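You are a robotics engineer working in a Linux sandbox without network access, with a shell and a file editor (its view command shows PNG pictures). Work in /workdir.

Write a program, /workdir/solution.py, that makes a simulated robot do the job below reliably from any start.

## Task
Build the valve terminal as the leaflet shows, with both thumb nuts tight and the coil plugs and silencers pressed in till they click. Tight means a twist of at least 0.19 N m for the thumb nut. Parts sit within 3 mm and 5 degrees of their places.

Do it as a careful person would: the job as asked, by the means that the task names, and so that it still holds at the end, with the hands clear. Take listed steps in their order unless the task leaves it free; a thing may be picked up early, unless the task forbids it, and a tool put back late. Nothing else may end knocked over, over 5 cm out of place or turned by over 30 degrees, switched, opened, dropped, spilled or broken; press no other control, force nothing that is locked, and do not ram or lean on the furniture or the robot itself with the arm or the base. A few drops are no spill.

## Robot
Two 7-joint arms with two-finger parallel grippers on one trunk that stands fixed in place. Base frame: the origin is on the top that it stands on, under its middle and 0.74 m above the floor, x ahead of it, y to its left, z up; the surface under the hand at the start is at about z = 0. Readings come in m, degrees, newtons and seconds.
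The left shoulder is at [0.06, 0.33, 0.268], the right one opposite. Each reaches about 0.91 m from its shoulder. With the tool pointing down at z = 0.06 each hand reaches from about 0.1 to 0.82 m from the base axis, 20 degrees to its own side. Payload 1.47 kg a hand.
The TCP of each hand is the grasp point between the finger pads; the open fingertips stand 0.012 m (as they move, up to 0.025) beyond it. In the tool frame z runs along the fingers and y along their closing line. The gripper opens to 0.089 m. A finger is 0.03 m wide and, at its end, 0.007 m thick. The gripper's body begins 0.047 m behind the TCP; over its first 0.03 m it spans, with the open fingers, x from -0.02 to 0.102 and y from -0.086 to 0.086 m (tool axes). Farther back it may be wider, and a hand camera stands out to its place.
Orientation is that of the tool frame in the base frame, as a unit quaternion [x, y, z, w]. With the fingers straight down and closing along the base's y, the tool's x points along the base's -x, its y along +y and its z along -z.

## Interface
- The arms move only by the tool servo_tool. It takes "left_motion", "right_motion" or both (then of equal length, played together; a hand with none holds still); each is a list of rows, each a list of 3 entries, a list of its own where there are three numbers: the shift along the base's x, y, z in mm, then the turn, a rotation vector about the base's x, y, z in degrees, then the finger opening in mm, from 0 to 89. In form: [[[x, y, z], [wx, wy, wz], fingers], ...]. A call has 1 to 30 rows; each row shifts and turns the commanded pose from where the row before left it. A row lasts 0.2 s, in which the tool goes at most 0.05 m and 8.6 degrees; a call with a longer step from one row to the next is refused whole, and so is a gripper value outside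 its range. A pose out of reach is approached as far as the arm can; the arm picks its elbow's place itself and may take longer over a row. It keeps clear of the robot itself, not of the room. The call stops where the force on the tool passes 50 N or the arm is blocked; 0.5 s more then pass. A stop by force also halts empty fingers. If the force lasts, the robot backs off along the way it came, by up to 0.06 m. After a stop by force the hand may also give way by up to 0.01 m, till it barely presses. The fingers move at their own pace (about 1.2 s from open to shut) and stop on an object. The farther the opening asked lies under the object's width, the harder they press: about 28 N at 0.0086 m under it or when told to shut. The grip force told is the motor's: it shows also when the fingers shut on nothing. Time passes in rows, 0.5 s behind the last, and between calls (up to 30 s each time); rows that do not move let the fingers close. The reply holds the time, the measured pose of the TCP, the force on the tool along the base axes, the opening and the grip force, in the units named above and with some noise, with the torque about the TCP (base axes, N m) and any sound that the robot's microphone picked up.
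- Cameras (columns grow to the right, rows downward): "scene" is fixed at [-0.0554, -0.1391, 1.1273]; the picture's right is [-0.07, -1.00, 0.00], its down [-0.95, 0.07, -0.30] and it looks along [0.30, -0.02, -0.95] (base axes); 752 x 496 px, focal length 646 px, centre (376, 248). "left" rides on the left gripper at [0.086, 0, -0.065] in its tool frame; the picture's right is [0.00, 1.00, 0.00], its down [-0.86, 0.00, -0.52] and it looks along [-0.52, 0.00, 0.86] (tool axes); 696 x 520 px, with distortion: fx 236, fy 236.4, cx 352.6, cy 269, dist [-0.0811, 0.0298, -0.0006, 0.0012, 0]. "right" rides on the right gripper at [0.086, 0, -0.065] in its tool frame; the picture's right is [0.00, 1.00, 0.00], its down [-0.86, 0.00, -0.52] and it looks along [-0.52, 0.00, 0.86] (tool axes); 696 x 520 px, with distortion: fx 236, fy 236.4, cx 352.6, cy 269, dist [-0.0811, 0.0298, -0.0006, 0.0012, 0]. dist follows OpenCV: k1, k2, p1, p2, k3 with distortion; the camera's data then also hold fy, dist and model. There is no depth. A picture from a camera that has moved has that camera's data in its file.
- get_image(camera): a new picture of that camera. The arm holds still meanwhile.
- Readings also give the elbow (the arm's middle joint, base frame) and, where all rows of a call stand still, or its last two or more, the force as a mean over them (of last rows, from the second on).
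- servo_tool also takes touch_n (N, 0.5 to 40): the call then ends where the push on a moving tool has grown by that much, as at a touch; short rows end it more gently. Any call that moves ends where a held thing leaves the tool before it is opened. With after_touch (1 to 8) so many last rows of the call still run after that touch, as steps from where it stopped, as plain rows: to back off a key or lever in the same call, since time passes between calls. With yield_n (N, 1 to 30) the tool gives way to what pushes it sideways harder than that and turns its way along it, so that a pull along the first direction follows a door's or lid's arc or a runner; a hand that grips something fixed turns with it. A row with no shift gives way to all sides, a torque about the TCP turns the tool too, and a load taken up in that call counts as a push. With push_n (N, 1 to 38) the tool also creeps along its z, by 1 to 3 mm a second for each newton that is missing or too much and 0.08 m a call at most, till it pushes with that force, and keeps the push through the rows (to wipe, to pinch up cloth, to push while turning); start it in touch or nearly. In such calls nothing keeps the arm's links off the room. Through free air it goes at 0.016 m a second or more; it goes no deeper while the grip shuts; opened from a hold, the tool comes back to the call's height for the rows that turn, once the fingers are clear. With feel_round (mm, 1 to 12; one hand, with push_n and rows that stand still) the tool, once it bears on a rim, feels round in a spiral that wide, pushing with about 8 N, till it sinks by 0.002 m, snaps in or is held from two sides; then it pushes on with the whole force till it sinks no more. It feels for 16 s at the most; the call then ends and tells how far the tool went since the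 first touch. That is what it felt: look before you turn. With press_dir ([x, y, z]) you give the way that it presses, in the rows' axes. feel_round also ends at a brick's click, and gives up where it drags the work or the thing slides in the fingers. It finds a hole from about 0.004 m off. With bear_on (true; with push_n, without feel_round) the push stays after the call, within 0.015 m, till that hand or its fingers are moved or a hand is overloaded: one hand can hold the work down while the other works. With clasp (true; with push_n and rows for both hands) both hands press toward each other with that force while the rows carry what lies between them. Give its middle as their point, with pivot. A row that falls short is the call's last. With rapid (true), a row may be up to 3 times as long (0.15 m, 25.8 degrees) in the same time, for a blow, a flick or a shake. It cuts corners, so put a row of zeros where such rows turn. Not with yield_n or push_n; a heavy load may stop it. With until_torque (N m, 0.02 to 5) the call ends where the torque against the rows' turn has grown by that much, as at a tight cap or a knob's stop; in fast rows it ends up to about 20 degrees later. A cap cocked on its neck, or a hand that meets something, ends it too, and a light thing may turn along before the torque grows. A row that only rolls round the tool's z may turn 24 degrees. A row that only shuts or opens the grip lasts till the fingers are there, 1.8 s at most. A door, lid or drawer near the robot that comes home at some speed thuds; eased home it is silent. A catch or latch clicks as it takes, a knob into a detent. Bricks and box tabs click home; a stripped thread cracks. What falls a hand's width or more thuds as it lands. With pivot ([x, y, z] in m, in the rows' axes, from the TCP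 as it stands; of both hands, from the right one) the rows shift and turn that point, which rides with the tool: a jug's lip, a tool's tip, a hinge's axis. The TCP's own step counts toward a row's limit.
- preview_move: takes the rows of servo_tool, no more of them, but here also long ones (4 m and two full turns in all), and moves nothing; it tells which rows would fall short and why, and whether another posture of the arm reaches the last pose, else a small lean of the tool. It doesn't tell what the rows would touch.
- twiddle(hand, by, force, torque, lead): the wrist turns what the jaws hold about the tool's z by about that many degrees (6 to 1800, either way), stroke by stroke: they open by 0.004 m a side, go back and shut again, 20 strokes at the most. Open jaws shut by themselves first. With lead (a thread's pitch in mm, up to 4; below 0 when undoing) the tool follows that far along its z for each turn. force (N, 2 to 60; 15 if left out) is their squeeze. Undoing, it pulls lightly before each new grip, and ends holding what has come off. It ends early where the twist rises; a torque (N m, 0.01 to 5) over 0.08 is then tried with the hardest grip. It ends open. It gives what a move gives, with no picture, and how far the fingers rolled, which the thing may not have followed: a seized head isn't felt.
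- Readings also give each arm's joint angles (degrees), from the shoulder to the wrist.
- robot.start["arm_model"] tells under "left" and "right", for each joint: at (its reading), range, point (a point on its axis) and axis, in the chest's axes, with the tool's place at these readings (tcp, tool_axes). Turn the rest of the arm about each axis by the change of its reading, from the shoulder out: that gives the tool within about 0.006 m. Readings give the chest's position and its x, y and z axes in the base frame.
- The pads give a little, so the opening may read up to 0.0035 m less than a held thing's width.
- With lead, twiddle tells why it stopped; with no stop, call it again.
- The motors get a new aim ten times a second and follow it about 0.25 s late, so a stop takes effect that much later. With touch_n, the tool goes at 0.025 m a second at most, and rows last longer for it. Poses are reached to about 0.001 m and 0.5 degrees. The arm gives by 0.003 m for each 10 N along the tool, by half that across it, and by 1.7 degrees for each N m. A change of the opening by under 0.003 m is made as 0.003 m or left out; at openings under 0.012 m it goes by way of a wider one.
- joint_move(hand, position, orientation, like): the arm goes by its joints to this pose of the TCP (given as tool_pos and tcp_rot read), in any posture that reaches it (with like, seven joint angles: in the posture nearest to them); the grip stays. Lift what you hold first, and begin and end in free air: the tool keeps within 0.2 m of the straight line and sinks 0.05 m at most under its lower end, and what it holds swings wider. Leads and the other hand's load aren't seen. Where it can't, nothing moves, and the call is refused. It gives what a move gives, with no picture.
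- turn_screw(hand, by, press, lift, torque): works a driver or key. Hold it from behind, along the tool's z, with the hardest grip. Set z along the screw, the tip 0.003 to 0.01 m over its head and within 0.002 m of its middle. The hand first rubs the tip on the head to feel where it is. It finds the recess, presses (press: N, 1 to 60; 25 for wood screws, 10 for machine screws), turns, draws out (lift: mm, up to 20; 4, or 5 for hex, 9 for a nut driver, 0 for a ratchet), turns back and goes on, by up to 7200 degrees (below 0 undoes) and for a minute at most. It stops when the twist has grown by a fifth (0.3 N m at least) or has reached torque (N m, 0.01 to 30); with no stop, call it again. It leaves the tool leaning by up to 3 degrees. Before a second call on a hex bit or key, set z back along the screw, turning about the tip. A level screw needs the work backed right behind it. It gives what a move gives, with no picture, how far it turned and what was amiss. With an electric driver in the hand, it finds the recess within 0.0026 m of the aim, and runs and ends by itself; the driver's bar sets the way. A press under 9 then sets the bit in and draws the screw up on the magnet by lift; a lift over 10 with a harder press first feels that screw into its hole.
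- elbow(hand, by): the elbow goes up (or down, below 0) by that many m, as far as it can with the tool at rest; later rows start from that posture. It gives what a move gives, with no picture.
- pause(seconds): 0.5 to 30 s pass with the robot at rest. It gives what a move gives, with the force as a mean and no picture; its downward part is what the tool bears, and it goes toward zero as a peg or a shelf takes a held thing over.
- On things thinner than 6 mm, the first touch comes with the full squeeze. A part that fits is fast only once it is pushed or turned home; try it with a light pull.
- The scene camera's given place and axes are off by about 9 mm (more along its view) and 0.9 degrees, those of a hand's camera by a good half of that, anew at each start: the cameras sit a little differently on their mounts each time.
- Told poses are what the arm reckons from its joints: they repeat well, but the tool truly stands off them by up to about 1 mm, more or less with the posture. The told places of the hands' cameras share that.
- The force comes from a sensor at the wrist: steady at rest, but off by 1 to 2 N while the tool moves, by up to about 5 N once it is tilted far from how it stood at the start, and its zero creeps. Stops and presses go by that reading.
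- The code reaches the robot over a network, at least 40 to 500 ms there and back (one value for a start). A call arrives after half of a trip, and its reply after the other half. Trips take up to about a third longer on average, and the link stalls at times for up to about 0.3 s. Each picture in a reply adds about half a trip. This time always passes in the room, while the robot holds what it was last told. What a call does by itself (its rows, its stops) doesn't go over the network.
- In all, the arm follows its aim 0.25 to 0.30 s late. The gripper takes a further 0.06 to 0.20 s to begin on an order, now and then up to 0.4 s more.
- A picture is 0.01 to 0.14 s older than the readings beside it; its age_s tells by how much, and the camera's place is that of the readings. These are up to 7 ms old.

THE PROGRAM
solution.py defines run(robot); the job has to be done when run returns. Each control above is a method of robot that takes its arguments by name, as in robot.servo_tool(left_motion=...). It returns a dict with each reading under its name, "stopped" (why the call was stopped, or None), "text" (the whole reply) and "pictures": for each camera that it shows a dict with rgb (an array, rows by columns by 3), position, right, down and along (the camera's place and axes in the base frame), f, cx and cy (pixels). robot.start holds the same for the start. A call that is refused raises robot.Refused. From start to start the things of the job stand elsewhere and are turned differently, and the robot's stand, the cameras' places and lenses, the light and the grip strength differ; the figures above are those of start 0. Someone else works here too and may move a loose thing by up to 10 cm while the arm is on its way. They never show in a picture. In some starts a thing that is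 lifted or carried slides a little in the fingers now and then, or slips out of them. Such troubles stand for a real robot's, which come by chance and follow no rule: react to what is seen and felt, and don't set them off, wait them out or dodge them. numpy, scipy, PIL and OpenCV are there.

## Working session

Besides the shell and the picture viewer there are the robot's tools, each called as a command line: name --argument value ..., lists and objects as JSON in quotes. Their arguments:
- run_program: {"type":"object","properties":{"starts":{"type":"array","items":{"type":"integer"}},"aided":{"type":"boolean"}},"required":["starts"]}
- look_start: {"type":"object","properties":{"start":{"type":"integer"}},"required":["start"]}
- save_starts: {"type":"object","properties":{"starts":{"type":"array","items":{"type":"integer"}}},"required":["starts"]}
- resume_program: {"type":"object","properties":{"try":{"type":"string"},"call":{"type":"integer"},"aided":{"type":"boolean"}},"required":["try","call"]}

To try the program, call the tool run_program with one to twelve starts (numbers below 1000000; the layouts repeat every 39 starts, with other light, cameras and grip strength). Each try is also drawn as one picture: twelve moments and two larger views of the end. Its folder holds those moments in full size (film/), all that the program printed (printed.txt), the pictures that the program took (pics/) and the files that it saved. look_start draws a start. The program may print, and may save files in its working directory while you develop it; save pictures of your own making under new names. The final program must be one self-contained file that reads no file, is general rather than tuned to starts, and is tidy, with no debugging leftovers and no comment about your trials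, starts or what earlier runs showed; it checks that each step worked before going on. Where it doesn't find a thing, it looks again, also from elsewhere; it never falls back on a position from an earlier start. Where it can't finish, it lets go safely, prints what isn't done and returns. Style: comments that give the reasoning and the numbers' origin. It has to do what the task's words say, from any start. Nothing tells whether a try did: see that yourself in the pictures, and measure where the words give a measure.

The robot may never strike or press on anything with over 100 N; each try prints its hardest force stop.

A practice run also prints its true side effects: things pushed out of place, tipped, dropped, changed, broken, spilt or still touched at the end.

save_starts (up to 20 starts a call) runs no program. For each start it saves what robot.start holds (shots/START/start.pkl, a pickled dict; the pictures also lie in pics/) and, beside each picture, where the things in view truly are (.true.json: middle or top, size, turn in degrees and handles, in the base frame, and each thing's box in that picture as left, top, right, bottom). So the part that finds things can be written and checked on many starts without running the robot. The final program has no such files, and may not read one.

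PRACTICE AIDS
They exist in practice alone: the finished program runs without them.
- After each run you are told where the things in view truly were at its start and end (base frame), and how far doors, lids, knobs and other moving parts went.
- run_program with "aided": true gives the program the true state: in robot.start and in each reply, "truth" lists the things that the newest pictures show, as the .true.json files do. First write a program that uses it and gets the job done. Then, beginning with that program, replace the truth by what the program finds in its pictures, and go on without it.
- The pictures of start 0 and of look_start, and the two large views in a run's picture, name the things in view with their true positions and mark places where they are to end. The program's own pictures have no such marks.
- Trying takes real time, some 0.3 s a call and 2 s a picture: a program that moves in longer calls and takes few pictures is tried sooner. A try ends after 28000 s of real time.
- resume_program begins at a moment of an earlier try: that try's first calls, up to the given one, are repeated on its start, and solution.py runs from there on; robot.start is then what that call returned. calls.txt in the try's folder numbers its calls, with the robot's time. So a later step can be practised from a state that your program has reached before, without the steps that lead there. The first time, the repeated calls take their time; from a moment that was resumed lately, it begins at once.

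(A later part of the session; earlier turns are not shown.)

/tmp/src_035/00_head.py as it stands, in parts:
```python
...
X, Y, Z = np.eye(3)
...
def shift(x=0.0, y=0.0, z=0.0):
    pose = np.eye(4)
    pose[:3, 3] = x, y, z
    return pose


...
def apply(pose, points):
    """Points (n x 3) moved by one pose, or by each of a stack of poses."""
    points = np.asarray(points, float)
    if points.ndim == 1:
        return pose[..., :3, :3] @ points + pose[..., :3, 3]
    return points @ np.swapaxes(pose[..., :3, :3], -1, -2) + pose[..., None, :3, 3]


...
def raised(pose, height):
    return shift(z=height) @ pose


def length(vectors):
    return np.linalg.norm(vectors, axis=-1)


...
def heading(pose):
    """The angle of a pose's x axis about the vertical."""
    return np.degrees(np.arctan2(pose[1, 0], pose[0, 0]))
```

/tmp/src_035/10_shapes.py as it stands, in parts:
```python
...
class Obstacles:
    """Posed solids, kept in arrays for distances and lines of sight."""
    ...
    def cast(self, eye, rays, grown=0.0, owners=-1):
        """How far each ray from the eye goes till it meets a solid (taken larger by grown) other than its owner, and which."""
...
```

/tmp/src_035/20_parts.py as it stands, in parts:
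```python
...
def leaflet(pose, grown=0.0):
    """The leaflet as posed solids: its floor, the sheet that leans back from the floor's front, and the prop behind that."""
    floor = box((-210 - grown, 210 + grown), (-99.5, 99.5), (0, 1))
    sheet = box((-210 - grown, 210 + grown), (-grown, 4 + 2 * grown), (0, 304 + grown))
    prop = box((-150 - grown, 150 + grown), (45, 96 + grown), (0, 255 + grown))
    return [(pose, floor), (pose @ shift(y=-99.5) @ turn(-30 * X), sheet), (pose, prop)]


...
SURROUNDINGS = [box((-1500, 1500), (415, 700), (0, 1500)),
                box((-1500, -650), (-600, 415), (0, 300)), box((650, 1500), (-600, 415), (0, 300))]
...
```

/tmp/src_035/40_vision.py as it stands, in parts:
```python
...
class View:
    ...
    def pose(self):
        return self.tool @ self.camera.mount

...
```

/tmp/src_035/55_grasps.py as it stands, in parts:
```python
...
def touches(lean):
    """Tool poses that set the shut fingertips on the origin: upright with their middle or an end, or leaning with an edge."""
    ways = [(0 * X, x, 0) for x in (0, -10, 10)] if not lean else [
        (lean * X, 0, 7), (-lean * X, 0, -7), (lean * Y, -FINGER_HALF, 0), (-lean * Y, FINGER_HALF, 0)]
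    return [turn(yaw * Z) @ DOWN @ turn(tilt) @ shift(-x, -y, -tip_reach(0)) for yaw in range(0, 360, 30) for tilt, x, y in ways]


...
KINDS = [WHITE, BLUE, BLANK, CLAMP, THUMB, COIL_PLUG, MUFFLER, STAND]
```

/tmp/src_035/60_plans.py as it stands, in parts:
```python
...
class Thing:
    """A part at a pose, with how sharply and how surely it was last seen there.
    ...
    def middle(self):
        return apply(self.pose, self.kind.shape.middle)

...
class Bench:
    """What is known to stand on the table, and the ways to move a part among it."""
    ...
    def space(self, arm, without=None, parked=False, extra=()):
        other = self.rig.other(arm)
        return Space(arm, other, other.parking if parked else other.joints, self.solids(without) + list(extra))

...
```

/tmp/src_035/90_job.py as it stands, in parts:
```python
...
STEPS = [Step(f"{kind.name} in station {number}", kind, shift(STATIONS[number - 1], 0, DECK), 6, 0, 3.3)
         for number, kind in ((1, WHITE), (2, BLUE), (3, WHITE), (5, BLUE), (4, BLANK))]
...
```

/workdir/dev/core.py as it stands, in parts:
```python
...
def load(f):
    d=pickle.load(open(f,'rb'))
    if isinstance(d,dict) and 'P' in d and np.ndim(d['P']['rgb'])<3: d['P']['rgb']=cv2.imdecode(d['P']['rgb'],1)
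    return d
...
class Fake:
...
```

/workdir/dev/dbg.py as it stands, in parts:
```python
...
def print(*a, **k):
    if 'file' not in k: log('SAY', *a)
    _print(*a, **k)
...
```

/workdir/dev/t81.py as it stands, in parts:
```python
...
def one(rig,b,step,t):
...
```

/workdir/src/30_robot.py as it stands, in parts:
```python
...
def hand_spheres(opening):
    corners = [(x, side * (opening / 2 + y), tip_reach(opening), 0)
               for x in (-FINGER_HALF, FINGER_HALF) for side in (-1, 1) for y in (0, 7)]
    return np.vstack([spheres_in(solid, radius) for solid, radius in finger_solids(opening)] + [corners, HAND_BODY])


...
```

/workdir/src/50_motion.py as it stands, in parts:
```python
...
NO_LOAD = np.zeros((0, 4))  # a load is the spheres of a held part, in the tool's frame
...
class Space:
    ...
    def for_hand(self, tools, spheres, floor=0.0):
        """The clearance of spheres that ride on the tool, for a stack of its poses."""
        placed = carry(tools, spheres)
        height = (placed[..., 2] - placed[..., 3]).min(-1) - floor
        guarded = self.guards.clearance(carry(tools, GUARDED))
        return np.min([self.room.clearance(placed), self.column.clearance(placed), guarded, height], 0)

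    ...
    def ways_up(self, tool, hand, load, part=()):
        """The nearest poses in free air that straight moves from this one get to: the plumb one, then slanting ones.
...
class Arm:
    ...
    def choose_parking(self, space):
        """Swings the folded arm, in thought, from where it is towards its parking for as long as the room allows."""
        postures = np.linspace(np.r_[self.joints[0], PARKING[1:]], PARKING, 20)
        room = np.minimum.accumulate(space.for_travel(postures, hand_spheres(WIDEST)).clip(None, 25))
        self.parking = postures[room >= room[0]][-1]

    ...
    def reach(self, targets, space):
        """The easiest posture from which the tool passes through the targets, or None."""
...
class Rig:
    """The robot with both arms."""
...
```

```bash
cd /workdir; grep -E "\+sile" runs/035_start34/log.txt | grep -oE "\+sile[a-z]* \([^)]*\)" | head -20; grep -n -i "silencer" runs/035_start34/printed.txt | head; cat dev/dbg.py | head -120
```

```text
7:Stopped: fitting the coil plug in station 5 does not succeed. Not done: fitting the coil plug in station 5, pressing in the coil plug in station 5, fitting the left silencer, pressing in the left silencer, fitting the right silencer, pressing in the right silencer.
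import pickle, os, time, traceback
np.set_printoptions(suppress=True, precision=2, linewidth=250)
LOG = open('log.txt', 'w')
def log(*a): print(*a, file=LOG, flush=True)
SKIP = ('left_', 'right_', 'chest', 't:', 'left joints', 'right joints')
G = dict(n=0, pics=0, truth=[], job=None, t0=time.time())
_call = Rig.call
def _logged(self, control, **a):
    try: r = _call(self, control, **a)
    except self.robot.Refused as e:
        G['n'] += 1; log('   REFUSED', control, e, np.round(a.get('like', 0))); raise
    G['n'] += 1
    if r.get('truth') is not None and r.get('pictures'): G['truth'] = r['truth']
    keys = {k: v for k, v in r.items() if not k.startswith(SKIP) and not k.startswith('stopped') and k not in ('text', 'pictures', 'truth', 't', 'stopped', 'taken')}
    side = a.get('hand') or a.get('camera') or ('left' if 'left_motion' in a else 'right')
    arm = self.arms[side == 'right']
    opts = {k: v for k, v in a.items() if not k.endswith('_motion') and k not in ('position', 'orientation', 'like', 'hand', 'camera', 'press_dir')}
    extra = 'dq %.1f' % np.abs(arm.joints - a['like']).max() if control == 'joint_move' else ''
    if control == 'get_image':
        G['pics'] += 1; job = G['job']; P = dict(r['pictures'][side]); P['rgb'] = cv2.imencode('.png', np.asarray(P['rgb'], np.uint8))[1]
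        h = job.hands.hold
        pickle.dump(dict(P=P, truth=r.get('truth'), state={k: v for k, v in self.arms[0].readings.items() if k not in ('pictures', 'truth', 'text', 'arm_model')},
                         things=[(t.kind.name, t.pose, t.fitted, t.sharpness, t.trust) for t in job.bench.things], fitted=list(job.fitted), n=G['n'],
                         hold=h and (h.thing.kind.name, h.pose, tuple(h.move.grasp))), open('%03d_%s.pkl' % (G['pics'], side[0]), 'wb'))
        log('  #%d PIC %03d_%s' % (G['n'], G['pics'], side[0]), 'by', traceback.extract_stack()[-3].name); return r
    log('  #%d %.0fs %s %s' % (G['n'], self.arms[0].readings['t'], control[:5], side[0]), opts or '', arm.tool[:3, 3].round(1), 'F', arm.force, 'w %.1f' % arm.opening, 'T', np.array(arm.readings[side + '_wrist_torque']), 'q', arm.joints.round().astype(int), 'dR', difference(G.get('ref', arm.tool), arm.tool)[3:].round(1) if control != 'joint_move' and 'ref' in G else '', (r.get('stopped') or '')[:70], keys or '', extra)
    return r
Rig.call = _logged
def wrap(cls, name, after=None, before=None):
    old = getattr(cls, name)
    def new(self, *a, **k):
        b = before(self, *a, **k) if before else None
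        r = old(self, *a, **k)
        if after: after(self, r, b, *a, **k)
        return r
    setattr(cls, name, new)
def truth_near(c, d=20): return [(u['name'][-6:], (1000 * np.array(u['centre']) - c).round(1), u['yaw'], u['tilt']) for u in G['truth'] if length(1000 * np.array(u['centre']) - c) < d]
def _begun(self, *a):
    b = self.bench; pickle.dump((b.manifold, [x.camera.mount for x in b.rig.arms]), open('cal.pkl', 'wb')); pickle.dump(self.sheets[0][0], open('tent.pkl', 'wb'))
    log('BEGUN M', b.manifold[:2, 3], round(heading(b.manifold), 1), len(self.sightings), 'tent', self.sheets[0][0][:2, 3], [difference(x.camera.told_mount, x.camera.mount) for x in b.rig.arms])
wrap(Lookout, 'begin', _begun)
def _obs(self, r, b, view):
    old, t0 = b; now = self.bench.things
    f = lambda t: '%s(%.0f,%.0f,%.0f|%.0f,%.0f s%.1f t%.1f%s)' % (t.kind.name.replace('silencer holder', 'holder')[:5], *t.middle, heading(t.pose), np.degrees(np.arccos(np.clip(t.pose[2, 2], -1, 1))), t.sharpness, t.trust, '?' * t.unsure)
    log('   obs %d things %.1fs' % (len(now), time.time() - t0), ' '.join('-' + f(t) for t in old if t not in now and not any(length(u.middle - t.middle) < 8 and u.kind is t.kind for u in now)), ' '.join('+' + f(t) for t in now if t not in old))
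wrap(Lookout, 'observe', _obs, lambda self, *a: (list(self.bench.things), time.time()))
def _rec(evidences, kind, point, places):
    t0 = time.time(); r = _reconstruct(evidences, kind, point, places)
    log('STUDY', kind.name, point.round(), len(evidences), 'views ->', r and (r.middle.round(1), 'up', r.pose[2, :3].round(2), 'yaw %.0f' % heading(r.pose)), '%.0fs' % (time.time() - t0), 'truth', truth_near(r.middle if r else point, 20 if r else 80)); return r
_reconstruct, reconstruct = reconstruct, _rec
wrap(Job, 'lose', None, lambda self, step: log('LOSE', step.name, 'b %.2f' % G.get('backing', 0), truth_near(apply(self.bench.manifold @ step.place, step.kind.shape.middle), 40)))
wrap(Lookout, 'search', None, lambda self: log('SEARCH'))
wrap(Lookout, 'inspect', lambda self, r, b, t: r and log('INSPECTED', t.kind.name, t.middle))
wrap(Hands, 'drag', lambda self, r, b, t, d: log('   truth after', truth_near(b, 80)), lambda self, t, d: (log('DRAG', t.kind.name, t.middle.round(), d.arm.side, 'way', d.way.round(), 'tool z', d.access.pose[:3, 2], 'cost %.0f' % d.access.cost), t.middle)[1])
wrap(Job, 'attempt', lambda self, r, b, task: log('DONE' if r else 'AGAIN', task.name, '%.0fs' % self.rig.arms[0].readings['t']))
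wrap(Hands, 'pick', None, lambda self, t, m: log('PICK', t.kind.name, t.middle.round(), m.arm.side, 'fits' if m.fits else 'STAGE to %s' % m.place.pose[:3, 3].round(), 'cost %.0f %.0f %.0f' % (m.grasp.cost, m.pick.cost, m.place.cost), 'real %.0f' % (time.time() - G['t0'])))
def _held(self, r, b, thing, move):
    tm = shift(*self.shape.middle); log('   hold vs plan', difference(inverse(move.grasp.tool) @ tm, self.pose @ tm))
wrap(Hold, '__init__', _held)
def _meas(self, r, b, view):
    tm = shift(*self.shape.middle); log('   measure %.2f' % r, difference(b @ tm, self.pose @ tm), 'truth', truth_near(apply(view.tool @ self.pose, self.shape.middle)))
wrap(Hold, 'measure', _meas, lambda self, v: self.pose)
wrap(Job, 'manifold_in', lambda self, r, b, view, step, *a: log('   manifold', difference(self.bench.manifold @ step.place, r @ step.place)))
wrap(Job, 'seat', lambda self, r, b, step, arm, tool: log('SEAT', step.name, r, 'from', b, 'to', difference(tool, arm.tool)), lambda self, step, arm, tool: (G.update(ref=tool), difference(tool, arm.tool))[1])
wrap(Job, 'come_over', lambda self, r, b, *a: G.update(ref=r[1]))
wrap(Hands, 'withdraw', lambda *a: G.pop('ref', 0))
wrap(Job, 'locate', lambda self, r, b, step, arm: log('   locate %.1f b %.2f' % (r, G['backing']), truth_near(apply(self.bench.manifold @ step.place, step.kind.shape.middle))))
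_bf = best_fit
def best_fit(*a):
    r = _bf(*a); G['backing'] = r[1]; return r
_refine = refine
def refine(view, thing, cover, prior):
    p = thing.middle; r = _refine(view, thing, cover, prior)
    if prior is not ON_TABLE: log('   low %.2f' % r, thing.middle - p, 'truth', truth_near(thing.middle))
    return r
_print = print
def print(*a, **k):
    if 'file' not in k: log('SAY', *a)
    _print(*a, **k)
wrap(Job, '__init__', lambda self, r, b, robot: (G.update(job=self), pickle.dump(robot.start, open('start.pkl', 'wb'))))
_run = run
def run(robot):
    try: _run(robot)
    except Exception: log(traceback.format_exc()); raise
    finally: print('real %.0f cpu %.0f sim %.0f calls %d pics %d fitted %d' % (time.time() - G['t0'], time.process_time(), G['job'].rig.arms[0].readings['t'], G['n'], G['pics'], len(G['job'].fitted)))
```

```bash
cd /workdir; cat > dev/t90.py <<'E'
from t81 import *
r='/workdir/runs/035_start34'
d=pickle.load(open(sorted(glob.glob(r+'/[0-9]*_?.pkl'))[int(sys.argv[1])],'rb'))
for t in d['things']:
    k=[k for k in KINDS if k.name==t[0]][0]
    print(t[0],apply(t[1],k.shape.middle).round(),round(heading(t[1])),t[1][:3,2].round(2),t[2],round(t[3],2),round(t[4],2))
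E
cd dev; export OMP_NUM_THREADS=1; python t90.py 20; python t90.py -1; grep -n "obs" ../runs/035_start34/log.txt | head -24 | cut -c1-400
```

```text
clamp bar [255. 241.   5.] 35 [ 0. -0.  1.] False 0.91 2.34
thumb nut [421. 113.   9.] -77 [-0.  0.  1.] False 0.75 2.46
coil plug [-35. 105.   9.] -13 [-0.22 -0.97  0.  ] False 0.53 2.04
thumb nut [139. 234.   9.] 127 [-0.  0.  1.] False 0.79 2.34
coil plug [ 37. 120.   9.] -63 [-0.89 -0.46  0.  ] False 0.61 2.09
white valve [385. 479.  30.] 92 [ 0. -0.  1.] False 0.67 2.21
blue valve [333. 397.  30.] 36 [0. 0. 1.] False 0.75 2.03
silencer holder [194. -81.   9.] 45 [-0. -0.  1.] False 1.01 2.62
coil plug [ 353. -151.    9.] 103 [ 0.98  0.22 -0.  ] False 0.85 2.62
coil plug [96. 45.  9.] -171 [-0.16  0.99  0.  ] False 0.83 2.49
silencer [  51. -104.    8.] -26 [-0.43 -0.9  -0.05] False 0.79 1.93
silencer [-94.  -3.   8.] -15 [-0.25 -0.97 -0.05] False 0.64 1.87
blanking block [571. 477.  15.] -54 [-0.  0.  1.] False 1.14 2.62
white valve [383. 241.  60.] -135 [0. 0. 1.] True 0.0 0.0
blue valve [357. 216.  60.] -135 [0. 0. 1.] True 0.0 0.0
silencer [  51. -104.    8.] -26 [-0.43 -0.9  -0.05] False 0.79 1.93
silencer [-94.  -3.   8.] -15 [-0.25 -0.97 -0.05] False 0.64 1.87
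white valve [383. 241.  60.] -135 [0. 0. 1.] True 0.0 0.0
blue valve [357. 216.  60.] -135 [0. 0. 1.] True 0.0 0.0
white valve [332. 191.  60.] -135 [0. 0. 1.] True 0.0 0.0
blue valve [281. 140.  60.] -135 [0. 0. 1.] True 0 0.0
blanking block [306. 165.  45.] -135 [0. 0. 1.] True 0.0 0.0
clamp bar [324. 199.  65.] -135 [0. 0. 1.] True 0.0 0.0
thumb nut [410. 285.  78.] -135 [0. 0. 1.] True 0.0 0.0
thumb nut [237. 113.  78.] -135 [0. 0. 1.] True 0 0.0
coil plug [394. 230.  96.] -135 [0. 0. 1.] True 0.0 0.0
coil plug [369. 205.  96.] -135 [0. 0. 1.] True 0.0 0.0
silencer holder [193. -81.   9.] 45 [-0. -0.  1.] False 1.06 2.67
coil plug [343. 179.  96.] -135 [0. 0. 1.] True 0.0 0.0
coil plug [-65. 177.   9.] -14 [-0.24 -0.97  0.  ] False 0.98 2.8
21:   obs 9 things 6.9s  +holde(194,-82,9|45,0 s0.5 t2.3) +clamp(255,241,5|35,0 s0.9 t2.3) +blue (468,230,30|165,0 s0.8 t2.3) +thumb(421,113,9|-77,0 s0.7 t2.5) +coil (96,43,9|-170,90 s0.6 t2.3) +coil (-35,105,9|-13,90 s0.5 t2.0) +thumb(139,234,9|127,0 s0.8 t2.3) +coil (37,120,9|-63,90 s0.6 t2.1) +coil (355,-154,9|65,90 s0.2 t1.5)
22:   obs 11 things 3.4s  +white(385,479,30|92,0 s0.7 t2.2) +blue (333,397,30|36,0 s0.7 t2.0)
23:   obs 12 things 2.2s  +blank(571,477,15|-53,0 s0.5 t2.2)
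24:   obs 12 things 1.7s  +blue (468,230,30|164,0 s1.0 t2.6)
25:   obs 12 things 1.1s  
26:   obs 12 things 2.3s  
32:   obs 13 things 5.4s  +holde(194,-81,9|45,0 s1.0 t2.6) +coil (353,-151,9|103,90 s0.8 t2.6) +coil (96,45,9|-171,90 s0.8 t2.5) +silen(51,-104,8|-26,93 s0.8 t1.9)
38:   obs 14 things 6.9s  +white(703,406,30|-174,0 s0.8 t2.5) +blank(571,476,15|-54,0 s0.8 t2.6)
45:   obs 14 things 0.5s  
52:   obs 14 things 1.1s  
64:   obs 15 things 0.8s  +silen(-94,-3,8|-15,93 s0.6 t1.9)
77:   obs 15 things 3.1s  +white(703,406,30|-174,0 s1.3 t2.8) +blank(571,477,15|-54,0 s1.1 t2.6)
117:   obs 15 things 2.5s  +blue (468,230,30|164,0 s1.3 t2.2)
154:   obs 15 things 3.6s  +white(386,479,30|92,0 s1.1 t2.6)
161:   obs 15 things 1.2s  +white(386,479,30|93,0 s1.3 t2.6)
196:   obs 15 things 2.2s  +blue (333,398,30|36,0 s1.4 t2.6)
235:   obs 15 things 0.4s  +blank(571,476,15|-54,0 s1.2 t2.7)
274:   obs 15 things 0.6s  +clamp(257,242,5|35,0 s1.1 t2.5) +thumb(138,234,9|128,0 s1.3 t2.5)
310:   obs 15 things 0.6s  +thumb(420,114,9|-78,0 s1.3 t2.6)
370:   obs 15 things 1.2s  +coil (-35,106,9|-14,90 s0.8 t2.4) +coil (38,120,9|-60,90 s0.9 t2.5) +thumb(139,235,9|129,0 s1.2 t2.4)
392:   obs 15 things 0.5s  +thumb(289,-20,9|138,0 s1.2 t2.3)
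401:   obs 15 things 0.5s  +thumb(290,-21,9|138,0 s1.3 t2.6)
487:   obs 15 things 0.4s  +coil (96,44,9|-171,90 s1.3 t2.8)
507:   obs 15 things 0.4s  +coil (288,-19,9|-135,90 s1.3 t2.8)
```

```bash
cd /workdir; cat > dev/t91.py <<'E'
from t81 import *
def bench34(run='035_start34',idx=20):
    r='/workdir/runs/'+run
    d=pickle.load(open(sorted(glob.glob(r+'/[0-9]*_?.pkl'))[idx],'rb'))
    rig=Rig(Fake(load(r+'/start.pkl'))); b=Bench(rig); b.manifold=load(r+'/cal.pkl')[0]
    b.fixtures=[(b.manifold,x) for x in SURROUNDINGS]+leaflet(load(r+'/tent.pkl'),8)
    for t in d['things']:
        k=[k for k in KINDS if k.name==t[0]][0]; th=Thing(k,t[1]); th.fitted=t[2]; b.things.append(th)
    for a in rig.arms: a.choose_parking(b.space(a,parked=True)); a.joints=a.parking
    return rig,b
if __name__=='__main__':
  for xy,st in (((-94,-3),-1),((-35,105),11),((51,-104),-2)):
    rig,b=bench34(); t=min(b.things,key=lambda t:length(t.middle[:2]-xy))
    print(xy,t.kind.name,one(rig,b,STEPS[st],t),t.middle.round(),flush=True)
E
cd dev; export OMP_NUM_THREADS=1; time python t91.py; cat ../src/30_robot.py
```

```text
(-94, -3) silencer (False, [], 0.8669290542602539) [-94.  -3.   8.]
(-35, 105) coil plug (True, ['l> g19 12+45+2'], 14.788885354995728) [-35. 105.   9.]
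(51, -104) silencer (True, ['l> g2 12+30+3'], 2.495877265930176) [  51. -104.    8.]
# ---------------------------------------------------------------- the robot's body

DOWN = np.diag([-1.0, 1.0, -1.0, 1.0])  # fingers down, the camera on the robot's side
WIDEST = 89.0
FINGER_HALF = 15.0


def tip_reach(opening):
    """How far the fingertips stand beyond the TCP: they swing on 55 mm links, 12 mm out when open, 25 at most."""
    return np.sqrt(55.0 ** 2 - (opening / 2 - 9.0) ** 2) - 29.8


def finger_solids(opening):
    """Both fingers with their knuckles in the tool frame, each with the sphere size that models it."""
    tip, inner = tip_reach(opening), opening / 2
    pieces = [(FINGER_HALF, 0, 7, -16, 0, 3.5), (FINGER_HALF + 1, 0, 13, -42, -16, 6.5),
              (18, 0, 20, -60, -40, 10), (12, 15, 50, -76, -52, 12)]
    return [(box((-wide, wide), (side * (inner + near), side * (inner + far)), (tip + back, tip + front)), radius)
            for side in (-1, 1) for wide, near, far, back, front, radius in pieces]


def hand_in_view(tool, opening, grown):
    """The posed solids of a hand that its own camera sees."""
    solids = [solid for solid, _ in finger_solids(opening)] + [box((-26, 26), (-90, 90), (-100, -40))]
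    return [(tool, solid._replace(half=solid.half + grown)) for solid in solids]


# The gripper's body and wrist, its camera with the stalk, and the box on its other side.
HAND_BODY = np.vstack([
    spheres_in(box((-24, 24), (-58, 58), (-100, -47)), 22), spheres_in(box((-35, 35), (-52, 52), (-160, -90)), 35),
    spheres_in(rod(0, 0, 44, (-280, -130)), 44), spheres_in(box((68, 106), (-19, 19), (-88, -47)), 15),
    [[45, 0, -115, 14], [65, 0, -100, 14]], spheres_in(box((-62, -28), (-24, 24), (-124, -74)), 14)])


HAND_HULL = np.array([[0, 0, -10, 62], [0, 0, -95, 75], [86, 0, -68, 34]], float)  # all of it, roughly
# The robot refuses to bring these spheres within 70 of a shoulder column's axis, as preview_move tells.
GUARDED = np.array([[0, 0, -13, 40], [0, 0, -85, 71], [82, 0, -89, 28]], float)


@functools.lru_cache
def hand_spheres(opening):
    corners = [(x, side * (opening / 2 + y), tip_reach(opening), 0)
               for x in (-FINGER_HALF, FINGER_HALF) for side in (-1, 1) for y in (0, 7)]
    return np.vstack([spheres_in(solid, radius) for solid, radius in finger_solids(opening)] + [corners, HAND_BODY])


# The trunk: its round foot and neck, the plate on them with a flange at its rear, and the room that its leaning mast takes up.
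TRUNK = [rod(0, 0, 50, (0, 62)), rod(0, 0, 35, (62, 91)), box((-112, 72), (-28, 28), (91, 108)), rod(-78, 0, 40, (100, 122)),
         box((-75, 15), (-25, 25), (108, 260)), box((-330, -25), (-45, 45), (260, 900))]


class Chain:
    """One arm's kinematics, from the model that the robot tells."""

    def __init__(self, model, chest):
        self.rest = np.array(model["at"])
        self.low, self.high = np.array(model["range"]).T
        self.points = apply(chest, 1000 * np.array(model["point"]))
        self.axes = unit(np.array(model["axis"]) @ chest[:3, :3].T)
        self.tool = chest @ frame(*model["tool_axes"], 1000 * np.array(model["tcp"]))
        self.cross = np.cross(np.eye(3), self.axes[:, None])
        self.shoulder = self.points[0]
        x, y, z = self.shoulder
        self.column = [rod(x, y, 66, (0, 16)), rod(x, y, 54, (0, z)), rod(x, y, 72, (z - 55, z + 55)),
                       box((x - 115, x), (y - 25, y + 25), (0, 50))]
        self.guard = rod(x, y, 70, (55, z))

    def links(self, joints):
        """How each of the seven links has moved from its told rest, for a stack of postures."""
        angle = np.radians(joints - self.rest)[..., None, None]
        each = np.zeros(joints.shape + (4, 4))
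        each[..., :3, :3] = np.eye(3) + np.sin(angle) * self.cross + (1 - np.cos(angle)) * (self.cross @ self.cross)
        each[..., :3, 3] = self.points - (each[..., :3, :3] @ self.points[..., None])[..., 0]
        each[..., 3, 3] = 1
        for k in range(1, 7):
            each[:, k] = each[:, k - 1] @ each[:, k]
        return each

    def joint_places(self, links):
        return (links[..., :3, :3] @ self.points[..., None])[..., 0] + links[..., :3, 3]

    def tool_poses(self, joints):
        return self.links(joints)[:, 6] @ self.tool

    def solve(self, targets, joints, steps, easing=0):
        """Damped least squares from a stack of postures; also tells which of them got there.

        In the first few steps, as many as easing says, the elbow swings to take joints away from their ends.
        """
        lever = 250.0  # mm that count as much as a radian
        for step in range(steps + 1):
            links = self.links(joints)
            tool = links[:, 6] @ self.tool
            error = difference(tool, np.broadcast_to(targets, tool.shape))
            arrived = (length(error[:, :3]) < 0.3) & (length(error[:, 3:]) < 0.1)
            if step == steps or (arrived.all() and step >= easing):
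                return joints, arrived
            error[:, 3:] = np.radians(error[:, 3:]) * lever
            axes = (links[..., :3, :3] @ self.axes[..., None])[..., 0]
            slope = np.concatenate([np.cross(axes, tool[:, None, :3, 3] - self.joint_places(links)), axes * lever], -1)
            normal = np.swapaxes(slope, 1, 2) @ slope + 60.0 * np.eye(6)
            wish = 0.7 * np.radians(np.clip(joints, self.low + 30, self.high - 30) - joints)[..., None] * (step < easing)
            change = np.degrees(wish + slope @ np.linalg.solve(normal, error[..., None] - np.swapaxes(slope, 1, 2) @ wish))[..., 0]
            joints = joints + change * np.minimum(1, 35 / np.maximum(np.abs(change).max(1), 1e-9))[:, None]

    def postures(self, target):
        """Postures all round the elbow's circle that reach a pose."""
        way = target[:3, 3] - self.shoulder
        bearing = np.degrees(np.arctan2(way[1], way[0]))
        sense = np.sign(self.axes[0, 2])  # the two arms count their roll joints in opposite senses
        seeds = np.array([[sense * (bearing + swing), -20 - 0.5 * abs(swing), -sense * swing, 135, roll, bend, 0.0]
                          for swing in (-85, -65, -45, -25, -10, 0, 10, 25, 45, 65, 85)
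                          for roll, bend in ((-sense * swing, 70), (90, 60), (-90, 60), (180 + sense * swing, -30))])
        tools = self.tool_poses(seeds)
        flange = (self.links(seeds)[:, 6, :3, :3] @ self.axes[6] * tools[:, :3, 2]).sum(1)
        seeds[:, 6] = flange * np.degrees(np.arctan2(tools[:, :3, 1] @ target[:3, 0], tools[:, :3, 0] @ target[:3, 0]))
        joints, arrived = self.solve(target, seeds, 22)
        joints = joints[arrived]
        twin = joints.copy()  # the shoulder reaches the same place bent the other way
        twin[:, [0, 2]] += 180
        twin[:, 1] *= -1
        middle = (self.low + self.high) / 2
        joints = (np.vstack([joints, twin]) - middle + 180) % 360 - 180 + middle
        cramped = joints[np.abs(self.slack(joints)) < 25]
        if len(cramped):
            eased, arrived = self.solve(target, cramped, 12, easing=8)
            joints = np.vstack([joints, eased[arrived]])
        return joints[self.slack(joints) > 0]

    def slack(self, joints):
        """How far the joint nearest to the end of its range is from it.

        With the upper arm rolled one way, the robot stops the folding forearm sooner, short of the shoulder's housing.
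        """
        to_housing = 192.5 - 28 * np.sin(np.radians(joints[:, 2])) - joints[:, 3]
        return np.minimum(np.minimum(joints - self.low, self.high - joints).min(-1), to_housing)

    def elbow_lean(self, joints):
        """By how many degrees the arm's plane leans from the upright."""
        places = self.joint_places(self.links(joints))
        normal = unit(np.cross(places[:, 3] - self.shoulder, places[:, 5] - self.shoulder))
        return np.degrees(np.arcsin(normal[:, 2]))

    def arm_spheres(self, joints):
        """Spheres round the links, from the upper arm (first five) by the forearm to the wrist (last three)."""
        places = self.joint_places(self.links(joints))
        layout = [(1, 2, 0.45, 62), (1, 2, 0.7, 62), (2, 3, 0.0, 65), (2, 3, 1.0, 85), (3, 4, 0.25, 75),
                  (3, 4, 0.5, 65), (3, 4, 0.75, 65), (3, 4, 1.0, 72)]
        return np.stack([np.column_stack([places[:, a] + part * (places[:, b] - places[:, a]), np.full(len(places), r)])
                         for a, b, part, r in layout], 1)


real	0m19.086s
user	0m19.025s
sys	0m0.056s
```

```bash
cd /workdir; cat > dev/t92.py <<'E'
from t91 import *
rig,b=bench34(); thing=min(b.things,key=lambda t:length(t.middle[:2]-(-94,-3)))
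halves, own = (thing.pose[:3, :3] * thing.kind.shape.bounds.half).T * (1, 1, 0), Obstacles(thing.solids)
over = thing.middle + 100 * Z + np.outer((0, -0.4, 0.4,-0.7,0.7), max(halves, key=length))
tops = [eye - (depth - 1) * Z for eye in over if np.isfinite(depth := own.cast(eye, -Z[None])[0][0])]
print(np.round(tops))
for lean in (25,35,45,55,60,65):
  for arm in rig.arms:
    space=b.space(arm,parked=True)
    for ti,top in enumerate(tops):
        tools=np.array([shift(*top)@t for t in touches(lean)])
        room=np.array([space.for_hand(raised(tools,h),hand_spheres(0)) for h in (0,6,14,25)])
        for k in np.flatnonzero(room[0]>0.4):
            p=arm.reach([tools[k]],space)
            if p: 
                hov=next(space.ways_up(raised(tools[k],25),hand_spheres(0),NO_LOAD),None)
                print(lean,arm.side,'top',ti,'z',tools[k][:3,2].round(2),'x',tools[k][:3,0].round(2),'room',room[:,k].round(1),'cost %.0f'%p.cost,p.joints.round(), hov is not None and (hov-tools[k])[:3,3].round())
E
cd dev; export OMP_NUM_THREADS=1; time python t92.py
```

```text
[[-94.  -3.  17.]
 [-91.   7.  18.]
 [-96. -12.  17.]
 [-89.  14.  13.]
 [-98. -19.  16.]]
35 right top 4 z [ 0.29  0.5  -0.82] x [-0.41 -0.71 -0.57] room [  1.    3.5  -2.9 -10.4] cost 32 [115.  -1.  14. 157. -75.  33. -43.] False
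45 left top 1 z [ 0.35 -0.61 -0.71] x [-0.35  0.61 -0.71] room [  1.    3.9  -3.  -12.6] cost 18 [133.   3.   2. 156. -83.  43. -31.] False
45 left top 1 z [ 0.61 -0.35 -0.71] x [-0.61  0.35 -0.71] room [  1.    3.9  -3.  -12.7] cost 18 [-139.   62.  -74.  144.   29.   43.  -90.] False
45 left top 3 z [-0.   -0.71 -0.71] x [ 0.    0.71 -0.71] room [ 1.   5.7  3.2 -4.6] cost 29 [ 127.   -3.   -4.  164. -130.   31.  -21.] False
45 left top 3 z [ 0.35 -0.61 -0.71] x [-0.35  0.61 -0.71] room [ 0.9  3.5  2.1 -8.9] cost 14 [134.   3.   1. 157. -84.  44. -29.] False
45 right top 0 z [ 0.35  0.61 -0.71] x [-0.35 -0.61 -0.71] room [  0.8   0.8  -1.8 -12.8] cost 23 [135.   4.  -1. 155. -83.  43. -31.] False
45 right top 2 z [ 0.    0.71 -0.71] x [-0.   -0.71 -0.71] room [ 1.   4.4 -0.7 -6.8] cost 29 [ 124.   -3.   -0.  163. -128.   30.  -23.] False
45 right top 2 z [ 0.    0.71 -0.71] x [0.   0.71 0.71] room [ 1.   2.1 -0.7 -6.8] cost 30 [ 124.   -3.   -0.  163. -128.   30.  157.] False
45 right top 4 z [ 0.    0.71 -0.71] x [-0.   -0.71 -0.71] room [ 1.   7.   4.1 -2.4] cost 23 [ 128.   -4.   -2.  164. -126.   31.  -23.] False
45 right top 4 z [ 0.    0.71 -0.71] x [0.   0.71 0.71] room [ 1.   4.   4.  -2.4] cost 23 [ 128.   -4.   -2.  164. -126.   31.  157.] False
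55 left top 0 z [ 0.41 -0.71 -0.57] x [ 0.29 -0.5   0.82] room [ 1.   5.2  2.3 -8.7] cost 19 [-147.   27.  -70.  155.  -72.   31.  154.] False
55 left top 1 z [ 0.41 -0.71 -0.57] x [ 0.29 -0.5   0.82] room [ 1.   2.7  1.2 -8.3] cost 19 [-143.   27.  -72.  156.  -71.   32.  154.] False
55 left top 1 z [ 0.71 -0.41 -0.57] x [ 0.5  -0.29  0.82] room [ 1.   7.   1.2 -8.4] cost 16 [-149.   44.  -64.  141.  -13.   45.  126.] False
55 left top 2 z [ 0.41 -0.71 -0.57] x [ 0.29 -0.5   0.82] room [ 1.   2.8  2.8 -8.2] cost 19 [138.  11.   3. 152. -87.  55. 159.] False
55 left top 2 z [ 0.71 -0.41 -0.57] x [ 0.5  -0.29  0.82] room [ 0.9  6.8  3.1 -6.4] cost 21 [-151.   49.  -65.  138.   -8.   44.  120.] False
55 left top 3 z [ 0.   -0.82 -0.57] x [-1.  0.  0.] room [ 1.4 -4.5 -9.6 -9.6] cost 31 [-158.    4.  -67.  168. -130.   45.   83.] False
55 left top 3 z [ 0.41 -0.71 -0.57] x [ 0.29 -0.5   0.82] room [ 0.8  0.8  0.8 -2.6] cost 20 [-142.   29.  -72.  157.  -69.   30.  154.] False
55 left top 3 z [-0.   -0.82 -0.57] x [ 1. -0.  0.] room [ 1.4 -4.5 -9.6 -9.6] cost 31 [-158.    4.  -67.  168. -130.   45.  -97.] False
55 right top 2 z [ 0.    0.82 -0.57] x [0.   0.57 0.82] room [1.  2.1 2.1 0.8] cost 44 [-144.  -15.  -87.  169. -130.   57.  158.] False
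55 right top 4 z [ 0.    0.82 -0.57] x [-1.  0.  0.] room [ 2.6 -0.9 -2.  -2. ] cost 53 [ 124.    1.   13.  168. -127.   48.   79.] False
55 right top 4 z [ 0.    0.82 -0.57] x [ 1. -0.  0.] room [ 2.6 -0.9 -2.  -2. ] cost 53 [ 124.    1.   13.  168. -127.   48. -101.] False
55 right top 4 z [ 0.    0.82 -0.57] x [0.   0.57 0.82] room [1.  4.5 4.5 4.2] cost 52 [-143.  -14.  -86.  170. -128.   57.  159.] False
60 left top 0 z [ 0.87 -0.   -0.5 ] x [-0. -1.  0.] room [ 1.6 -1.6 -3.4 -3.4] cost 60 [ 23. -87. 105. 112.  32.  84.  14.] False
60 left top 0 z [ 0.43 -0.75 -0.5 ] x [ 0.25 -0.43  0.87] room [ 1.   6.9  5.  -5.6] cost 22 [-144.   35.  -69.  154.  -66.   30.  155.] False
60 left top 0 z [ 0.87 -0.   -0.5 ] x [0. 1. 0.] room [ 1.6 -1.6 -3.4 -3.4] cost 78 [-157.   87.  -75.  112.   32.   84. -166.] False
60 left top 1 z [ 0.43 -0.75 -0.5 ] x [ 0.25 -0.43  0.87] room [ 1.   7.   4.3 -5.2] cost 22 [-141.   34.  -70.  156.  -65.   31.  155.] False
60 left top 1 z [ 0.75 -0.43 -0.5 ] x [ 0.43 -0.25  0.87] room [ 1.   7.   4.2 -5.2] cost 16 [ 17. -35. 130. 137. -32.  54. 143.] False
60 left top 1 z [ 0.87 -0.   -0.5 ] x [ 0.5  -0.    0.87] room [1.  7.  7.5 1.3] cost 62 [ 25. -85. 105. 115.  31.  83. 104.] False
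60 left top 2 z [ 0.75 -0.43 -0.5 ] x [-0.5  -0.87  0.  ] room [ 0.5 -2.7 -5.2 -5.2] cost 17 [ 20. -44. 125. 134. -23.  50.  45.] False
60 left top 2 z [-0.   -0.87 -0.5 ] x [-0.   -0.5   0.87] room [ 1.   2.1  0.1 -5.6] cost 36 [-142.   36.  -74.  160. -136.   28. -158.] False
60 left top 2 z [ 0.43 -0.75 -0.5 ] x [ 0.25 -0.43  0.87] room [ 1.   7.   5.4 -5.6] cost 22 [-147.   35.  -67.  153.  -68.   30.  155.] False
60 left top 2 z [ 0.75 -0.43 -0.5 ] x [ 0.43 -0.25  0.87] room [ 0.9  6.8  6.8 -2. ] cost 19 [ 27. -50. 119. 136. -14.  48. 127.] False
60 left top 2 z [ 0.87 -0.   -0.5 ] x [ 0.5  -0.    0.87] room [0.8 5.5 5.5 4.2] cost 77 [ 23. -93. 101. 110.  37.  87.  99.] False
60 left top 2 z [ 0.75 -0.43 -0.5 ] x [0.5  0.87 0.  ] room [ 0.5 -2.7 -5.2 -5.2] cost 17 [  20.  -44.  125.  134.  -23.   50. -135.] False
60 left top 3 z [ 0.   -0.87 -0.5 ] x [-1.  0.  0.] room [ 2.4  0.9 -3.3 -3.5] cost 32 [-156.   13.  -61.  168. -127.   48.   93.] False
60 left top 3 z [ 0.43 -0.75 -0.5 ] x [ 0.25 -0.43  0.87] room [1.  3.5 9.  1.9] cost 22 [-140.   36.  -69.  157.  -64.   30.  156.] False
60 left top 3 z [-0.   -0.87 -0.5 ] x [ 1. -0.  0.] room [ 2.4  0.9 -3.3 -3.5] cost 32 [-156.   13.  -61.  168. -127.   48.  -87.] False
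60 left top 4 z [ 0.75 -0.43 -0.5 ] x [-0.5  -0.87  0.  ] room [ 0.7 -0.8 -3.4 -3.4] cost 17 [-144.   70.  -67.  134.   15.   48.   15.] False
60 left top 4 z [-0.   -0.87 -0.5 ] x [-0.   -0.5   0.87] room [ 1.  -0.3 -5.7 -8.2] cost 36 [-123.  -17. -110.  166. -135.   65.  160.] False
60 left top 4 z [ 0.43 -0.75 -0.5 ] x [ 0.25 -0.43  0.87] room [ 1.   3.7  2.5 -4.7] cost 22 [-149.   35.  -66.  152.  -69.   30.  156.] False
60 left top 4 z [ 0.75 -0.43 -0.5 ] x [0.5  0.87 0.  ] room [ 0.7 -0.8 -3.4 -3.4] cost 18 [  22.  -48.  123.  134.  -18.   48. -139.] False
60 right top 2 z [ 0.    0.87 -0.5 ] x [-1.  0.  0.] room [ 2.5 -1.4 -3.5 -3.5] cost 69 [-123.  -22. -104.  171. -132.   72.   71.] False
60 right top 2 z [ 0.    0.87 -0.5 ] x [ 1. -0.  0.] room [ 2.5 -1.4 -3.5 -3.5] cost 69 [-123.  -22. -104.  171. -132.   72. -109.] False
60 right top 2 z [ 0.    0.87 -0.5 ] x [0.   0.5  0.87] room [1.  4.3 4.3 4.2] cost 65 [-132.  -25.  -98.  171. -133.   73.  157.] False
65 left top 0 z [ 0.78 -0.45 -0.42] x [-0.5  -0.87  0.  ] room [1.1 3.2 0.3 0.2] cost 13 [145.  30.   3. 129. -57.  77.  72.] False
65 left top 0 z [ 0.91 -0.   -0.42] x [-0. -1.  0.] room [1.5 3.4 2.7 2.7] cost 42 [ 18. -79. 113. 109.  20.  82.  24.] False
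65 left top 0 z [-0.   -0.91 -0.42] x [-0.   -0.42  0.91] room [ 0.8  0.8  0.8 -1.5] cost 31 [-137.   41.  -70.  162. -128.   31. -156.] False
65 left top 0 z [ 0.45 -0.78 -0.42] x [ 0.21 -0.37  0.91] room [ 1.   6.9  8.6 -1.3] cost 23 [-141.   42.  -66.  154.  -61.   31.  156.] False
65 left top 0 z [ 0.78 -0.45 -0.42] x [0.5  0.87 0.  ] room [1.1 3.2 0.3 0.2] cost 13 [ 145.   30.    3.  129.  -57.   77. -108.] False
65 left top 0 z [ 0.91 -0.   -0.42] x [0. 1. 0.] room [1.5 3.4 2.7 2.7] cost 45 [  11.  -66.  122.  110.    6.   79. -145.] False
65 left top 1 z [ 0.   -0.91 -0.42] x [-1.  0.  0.] room [ 2.4 -0.9 -4.1 -4.1] cost 31 [-150.   23.  -60.  167. -124.   47.  101.] False
65 left top 1 z [ 0.45 -0.78 -0.42] x [-0.87 -0.5   0.  ] room [1.7 0.8 0.3 0.3] cost 6 [146.  18.   6. 152. -85.  67.  79.] False
65 left top 1 z [ 0.78 -0.45 -0.42] x [-0.5  -0.87  0.  ] room [1.8 0.9 0.9 1.3] cost 6 [145.  29.   3. 131. -56.  77.  73.] False
65 left top 1 z [ 0.91 -0.   -0.42] x [-0. -1.  0.] room [2.3 2.8 0.6 0.6] cost 40 [ 20. -79. 112. 111.  21.  82.  24.] False
65 left top 1 z [-0.   -0.91 -0.42] x [-0.   -0.42  0.91] room [1.  4.8 4.8 3.9] cost 33 [-134.   41.  -71.  164. -126.   30. -157.] False
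65 left top 1 z [ 0.45 -0.78 -0.42] x [ 0.21 -0.37  0.91] room [ 1.   7.   8.2 -0.7] cost 22 [-137.   43.  -68.  155.  -58.   30.  154.] False
65 left top 1 z [ 0.78 -0.45 -0.42] x [ 0.37 -0.21  0.91] room [ 1.   7.   8.2 -0.7] cost 16 [-147.   55.  -61.  136.   -9.   51.  126.] False
65 left top 1 z [-0.   -0.91 -0.42] x [ 1. -0.  0.] room [ 2.4 -0.9 -4.1 -4.1] cost 30 [-150.   23.  -60.  167. -124.   47.  -79.] False
65 left top 1 z [ 0.91 -0.   -0.42] x [ 0.42 -0.    0.91] room [ 1.   7.  12.2  3.9] cost 45 [ 17. -69. 117. 112.  12.  79. 120.] False
65 left top 1 z [ 0.45 -0.78 -0.42] x [0.87 0.5  0.  ] room [1.7 0.8 0.3 0.3] cost 6 [ 146.   18.    6.  152.  -85.   67. -101.] False
65 left top 1 z [ 0.78 -0.45 -0.42] x [0.5  0.87 0.  ] room [1.8 0.9 0.9 1.3] cost 7 [ 145.   29.    3.  131.  -56.   77. -107.] False
65 left top 1 z [ 0.91 -0.   -0.42] x [0. 1. 0.] room [2.3 2.8 0.6 0.6] cost 44 [  13.  -65.  122.  112.    7.   79. -145.] False
65 left top 2 z [ 0.78 -0.45 -0.42] x [-0.5  -0.87  0.  ] room [0.5 3.6 0.5 0.4] cost 16 [ 13. -42. 134. 131. -32.  57.  53.] [-48.   0.  85.]
65 left top 2 z [-0.   -0.91 -0.42] x [-0.   -0.42  0.91] room [ 1.   2.1  2.1 -2.6] cost 30 [-140.   41.  -69.  161. -130.   31. -155.] False
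65 left top 2 z [ 0.45 -0.78 -0.42] x [ 0.21 -0.37  0.91] room [ 1.   7.   8.4 -2.6] cost 24 [-143.   44.  -66.  152.  -61.   29.  155.] False
65 left top 2 z [ 0.78 -0.45 -0.42] x [ 0.37 -0.21  0.91] room [ 0.9  6.8 10.9  2.4] cost 17 [ 14. -42. 132. 132. -32.  57. 142.] False
65 left top 2 z [ 0.78 -0.45 -0.42] x [0.5  0.87 0.  ] room [0.5 3.6 0.5 0.4] cost 17 [  13.  -42.  134.  131.  -32.   57. -127.] [-48.   0.  85.]
65 left top 3 z [-0.   -0.91 -0.42] x [-0.   -0.42  0.91] room [ 1.   6.2 10.  10. ] cost 33 [-135.   38.  -69.  165. -124.   34. -159.] False
65 left top 3 z [ 0.45 -0.78 -0.42] x [ 0.21 -0.37  0.91] room [ 1.   3.5 10.7  6.6] cost 23 [-136.   44.  -67.  156.  -56.   29.  154.] False
65 left top 4 z [ 0.78 -0.45 -0.42] x [-0.5  -0.87  0.  ] room [0.7 5.2 2.  1.8] cost 16 [ 10. -42. 136. 130. -34.  57.  54.] [-44.   0.  80.]
65 left top 4 z [-0.   -0.91 -0.42] x [-0.   -0.42  0.91] room [ 1.   4.   2.3 -2.7] cost 30 [-143.   42.  -68.  160. -131.   31. -155.] False
65 left top 4 z [ 0.45 -0.78 -0.42] x [ 0.21 -0.37  0.91] room [ 1.   7.   8.3 -1.8] cost 24 [-146.   42.  -64.  151.  -65.   31.  157.] False
65 left top 4 z [ 0.78 -0.45 -0.42] x [0.5  0.87 0.  ] room [0.7 5.2 2.  1.8] cost 17 [  10.  -42.  136.  130.  -34.   57. -126.] [-44.   0.  80.]
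65 right top 0 z [ 0.    0.91 -0.42] x [-1.  0.  0.] room [ 2.4 -2.  -7.6 -7.7] cost 76 [-124.  -39. -111.  172. -142.   92.   65.] False
65 right top 0 z [ 0.    0.91 -0.42] x [ 1. -0.  0.] room [ 2.4 -2.  -7.6 -7.7] cost 76 [-124.  -39. -111.  172. -142.   92. -115.] False
65 right top 0 z [ 0.    0.91 -0.42] x [0.   0.42 0.91] room [1.  3.3 3.3 2.2] cost 73 [-124.  -32. -108.  172. -138.   86.  157.] False
65 right top 2 z [-0.45  0.78 -0.42] x [-0.87 -0.5   0.  ] room [ 2.4 -0.8 -6.  -6.1] cost 58 [-161.  -34. -117.  174.  158.   58.   55.] False
65 right top 4 z [-0.45  0.78 -0.42] x [-0.87 -0.5   0.  ] room [2.3 4.7 1.2 1. ] cost 60 [-160.  -32. -117.  175.  158.   60.   56.] False
real	0m10.723s
user	0m10.681s
sys	0m0.040s
```

```bash
cd /workdir; cat > dev/t93.py <<'E'
from t91 import *
rig,b=bench34(); thing=min(b.things,key=lambda t:length(t.middle[:2]-(-94,-3))); kind=thing.kind
for arm in rig.arms:
    space=b.space(arm,thing,parked=True)
    for gi,g in enumerate(kind.grasps):
        tools=thing.pose@kind.twins@g.tool
        sp=hand_spheres(g.width+7)
        room=np.array([space.for_hand(tools@shift(z=-h),sp) for h in (0,10,25,50,80)])
        plumb=np.array([space.for_hand(raised(tools,h),sp) for h in (6,14,25)])
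        for k in np.flatnonzero(room[0]>-6):
            p=arm.reach([tools[k]],space)
            print(arm.side,'g',gi,'z',tools[k][:3,2].round(2),'x',tools[k][:3,0].round(2),'room',room[:,k].round(1),plumb[:,k].round(1),p and ('cost %.0f'%p.cost,p.joints.round()))
E
cd dev; export OMP_NUM_THREADS=1; time python t93.py; ls ../v | tail -5; grep -l "trunk" *.py
```

```text
left g 1 z [ 0.19  0.72 -0.67] x [0.17 0.65 0.74] room [ -3.9  -6.9 -16.5 -32.5 -51.7] [-0.5 -0.5 -0.5] None
left g 21 z [ 0.35  0.47 -0.81] x [-0.09 -0.85 -0.53] room [ -3.1   1.4  -7.4 -21.9 -39.4] [ 2.9  4.8 -0.8] None
left g 32 z [ 0.35  0.47 -0.81] x [-0.09 -0.85 -0.53] room [ -3.1   1.4  -7.4 -21.9 -39.4] [ 2.9  4.8 -0.8] None
right g 1 z [ 0.19  0.72 -0.67] x [0.17 0.65 0.74] room [ -3.9  -6.9 -16.5 -32.5 -51.7] [-0.5 -0.5 -0.5] ('cost 37', array([ 104.,    4.,   30.,  161., -107.,   44.,  159.]))
right g 21 z [ 0.35  0.47 -0.81] x [-0.09 -0.85 -0.53] room [ -3.1   1.4  -7.4 -21.9 -39.4] [ 2.9  4.8 -0.8] ('cost 29', array([146.,   5., -13., 154., -70.,  37., -63.]))
right g 32 z [ 0.35  0.47 -0.81] x [-0.09 -0.85 -0.53] room [ -3.1   1.4  -7.4 -21.9 -39.4] [ 2.9  4.8 -0.8] ('cost 29', array([146.,   5., -13., 154., -70.,  37., -63.]))
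out.png
outFalse.png
outTrue.png
spread.png
trunk.png
e4.py
t87.py
t88.py
real	0m2.489s
user	0m2.403s
sys	0m0.076s
```

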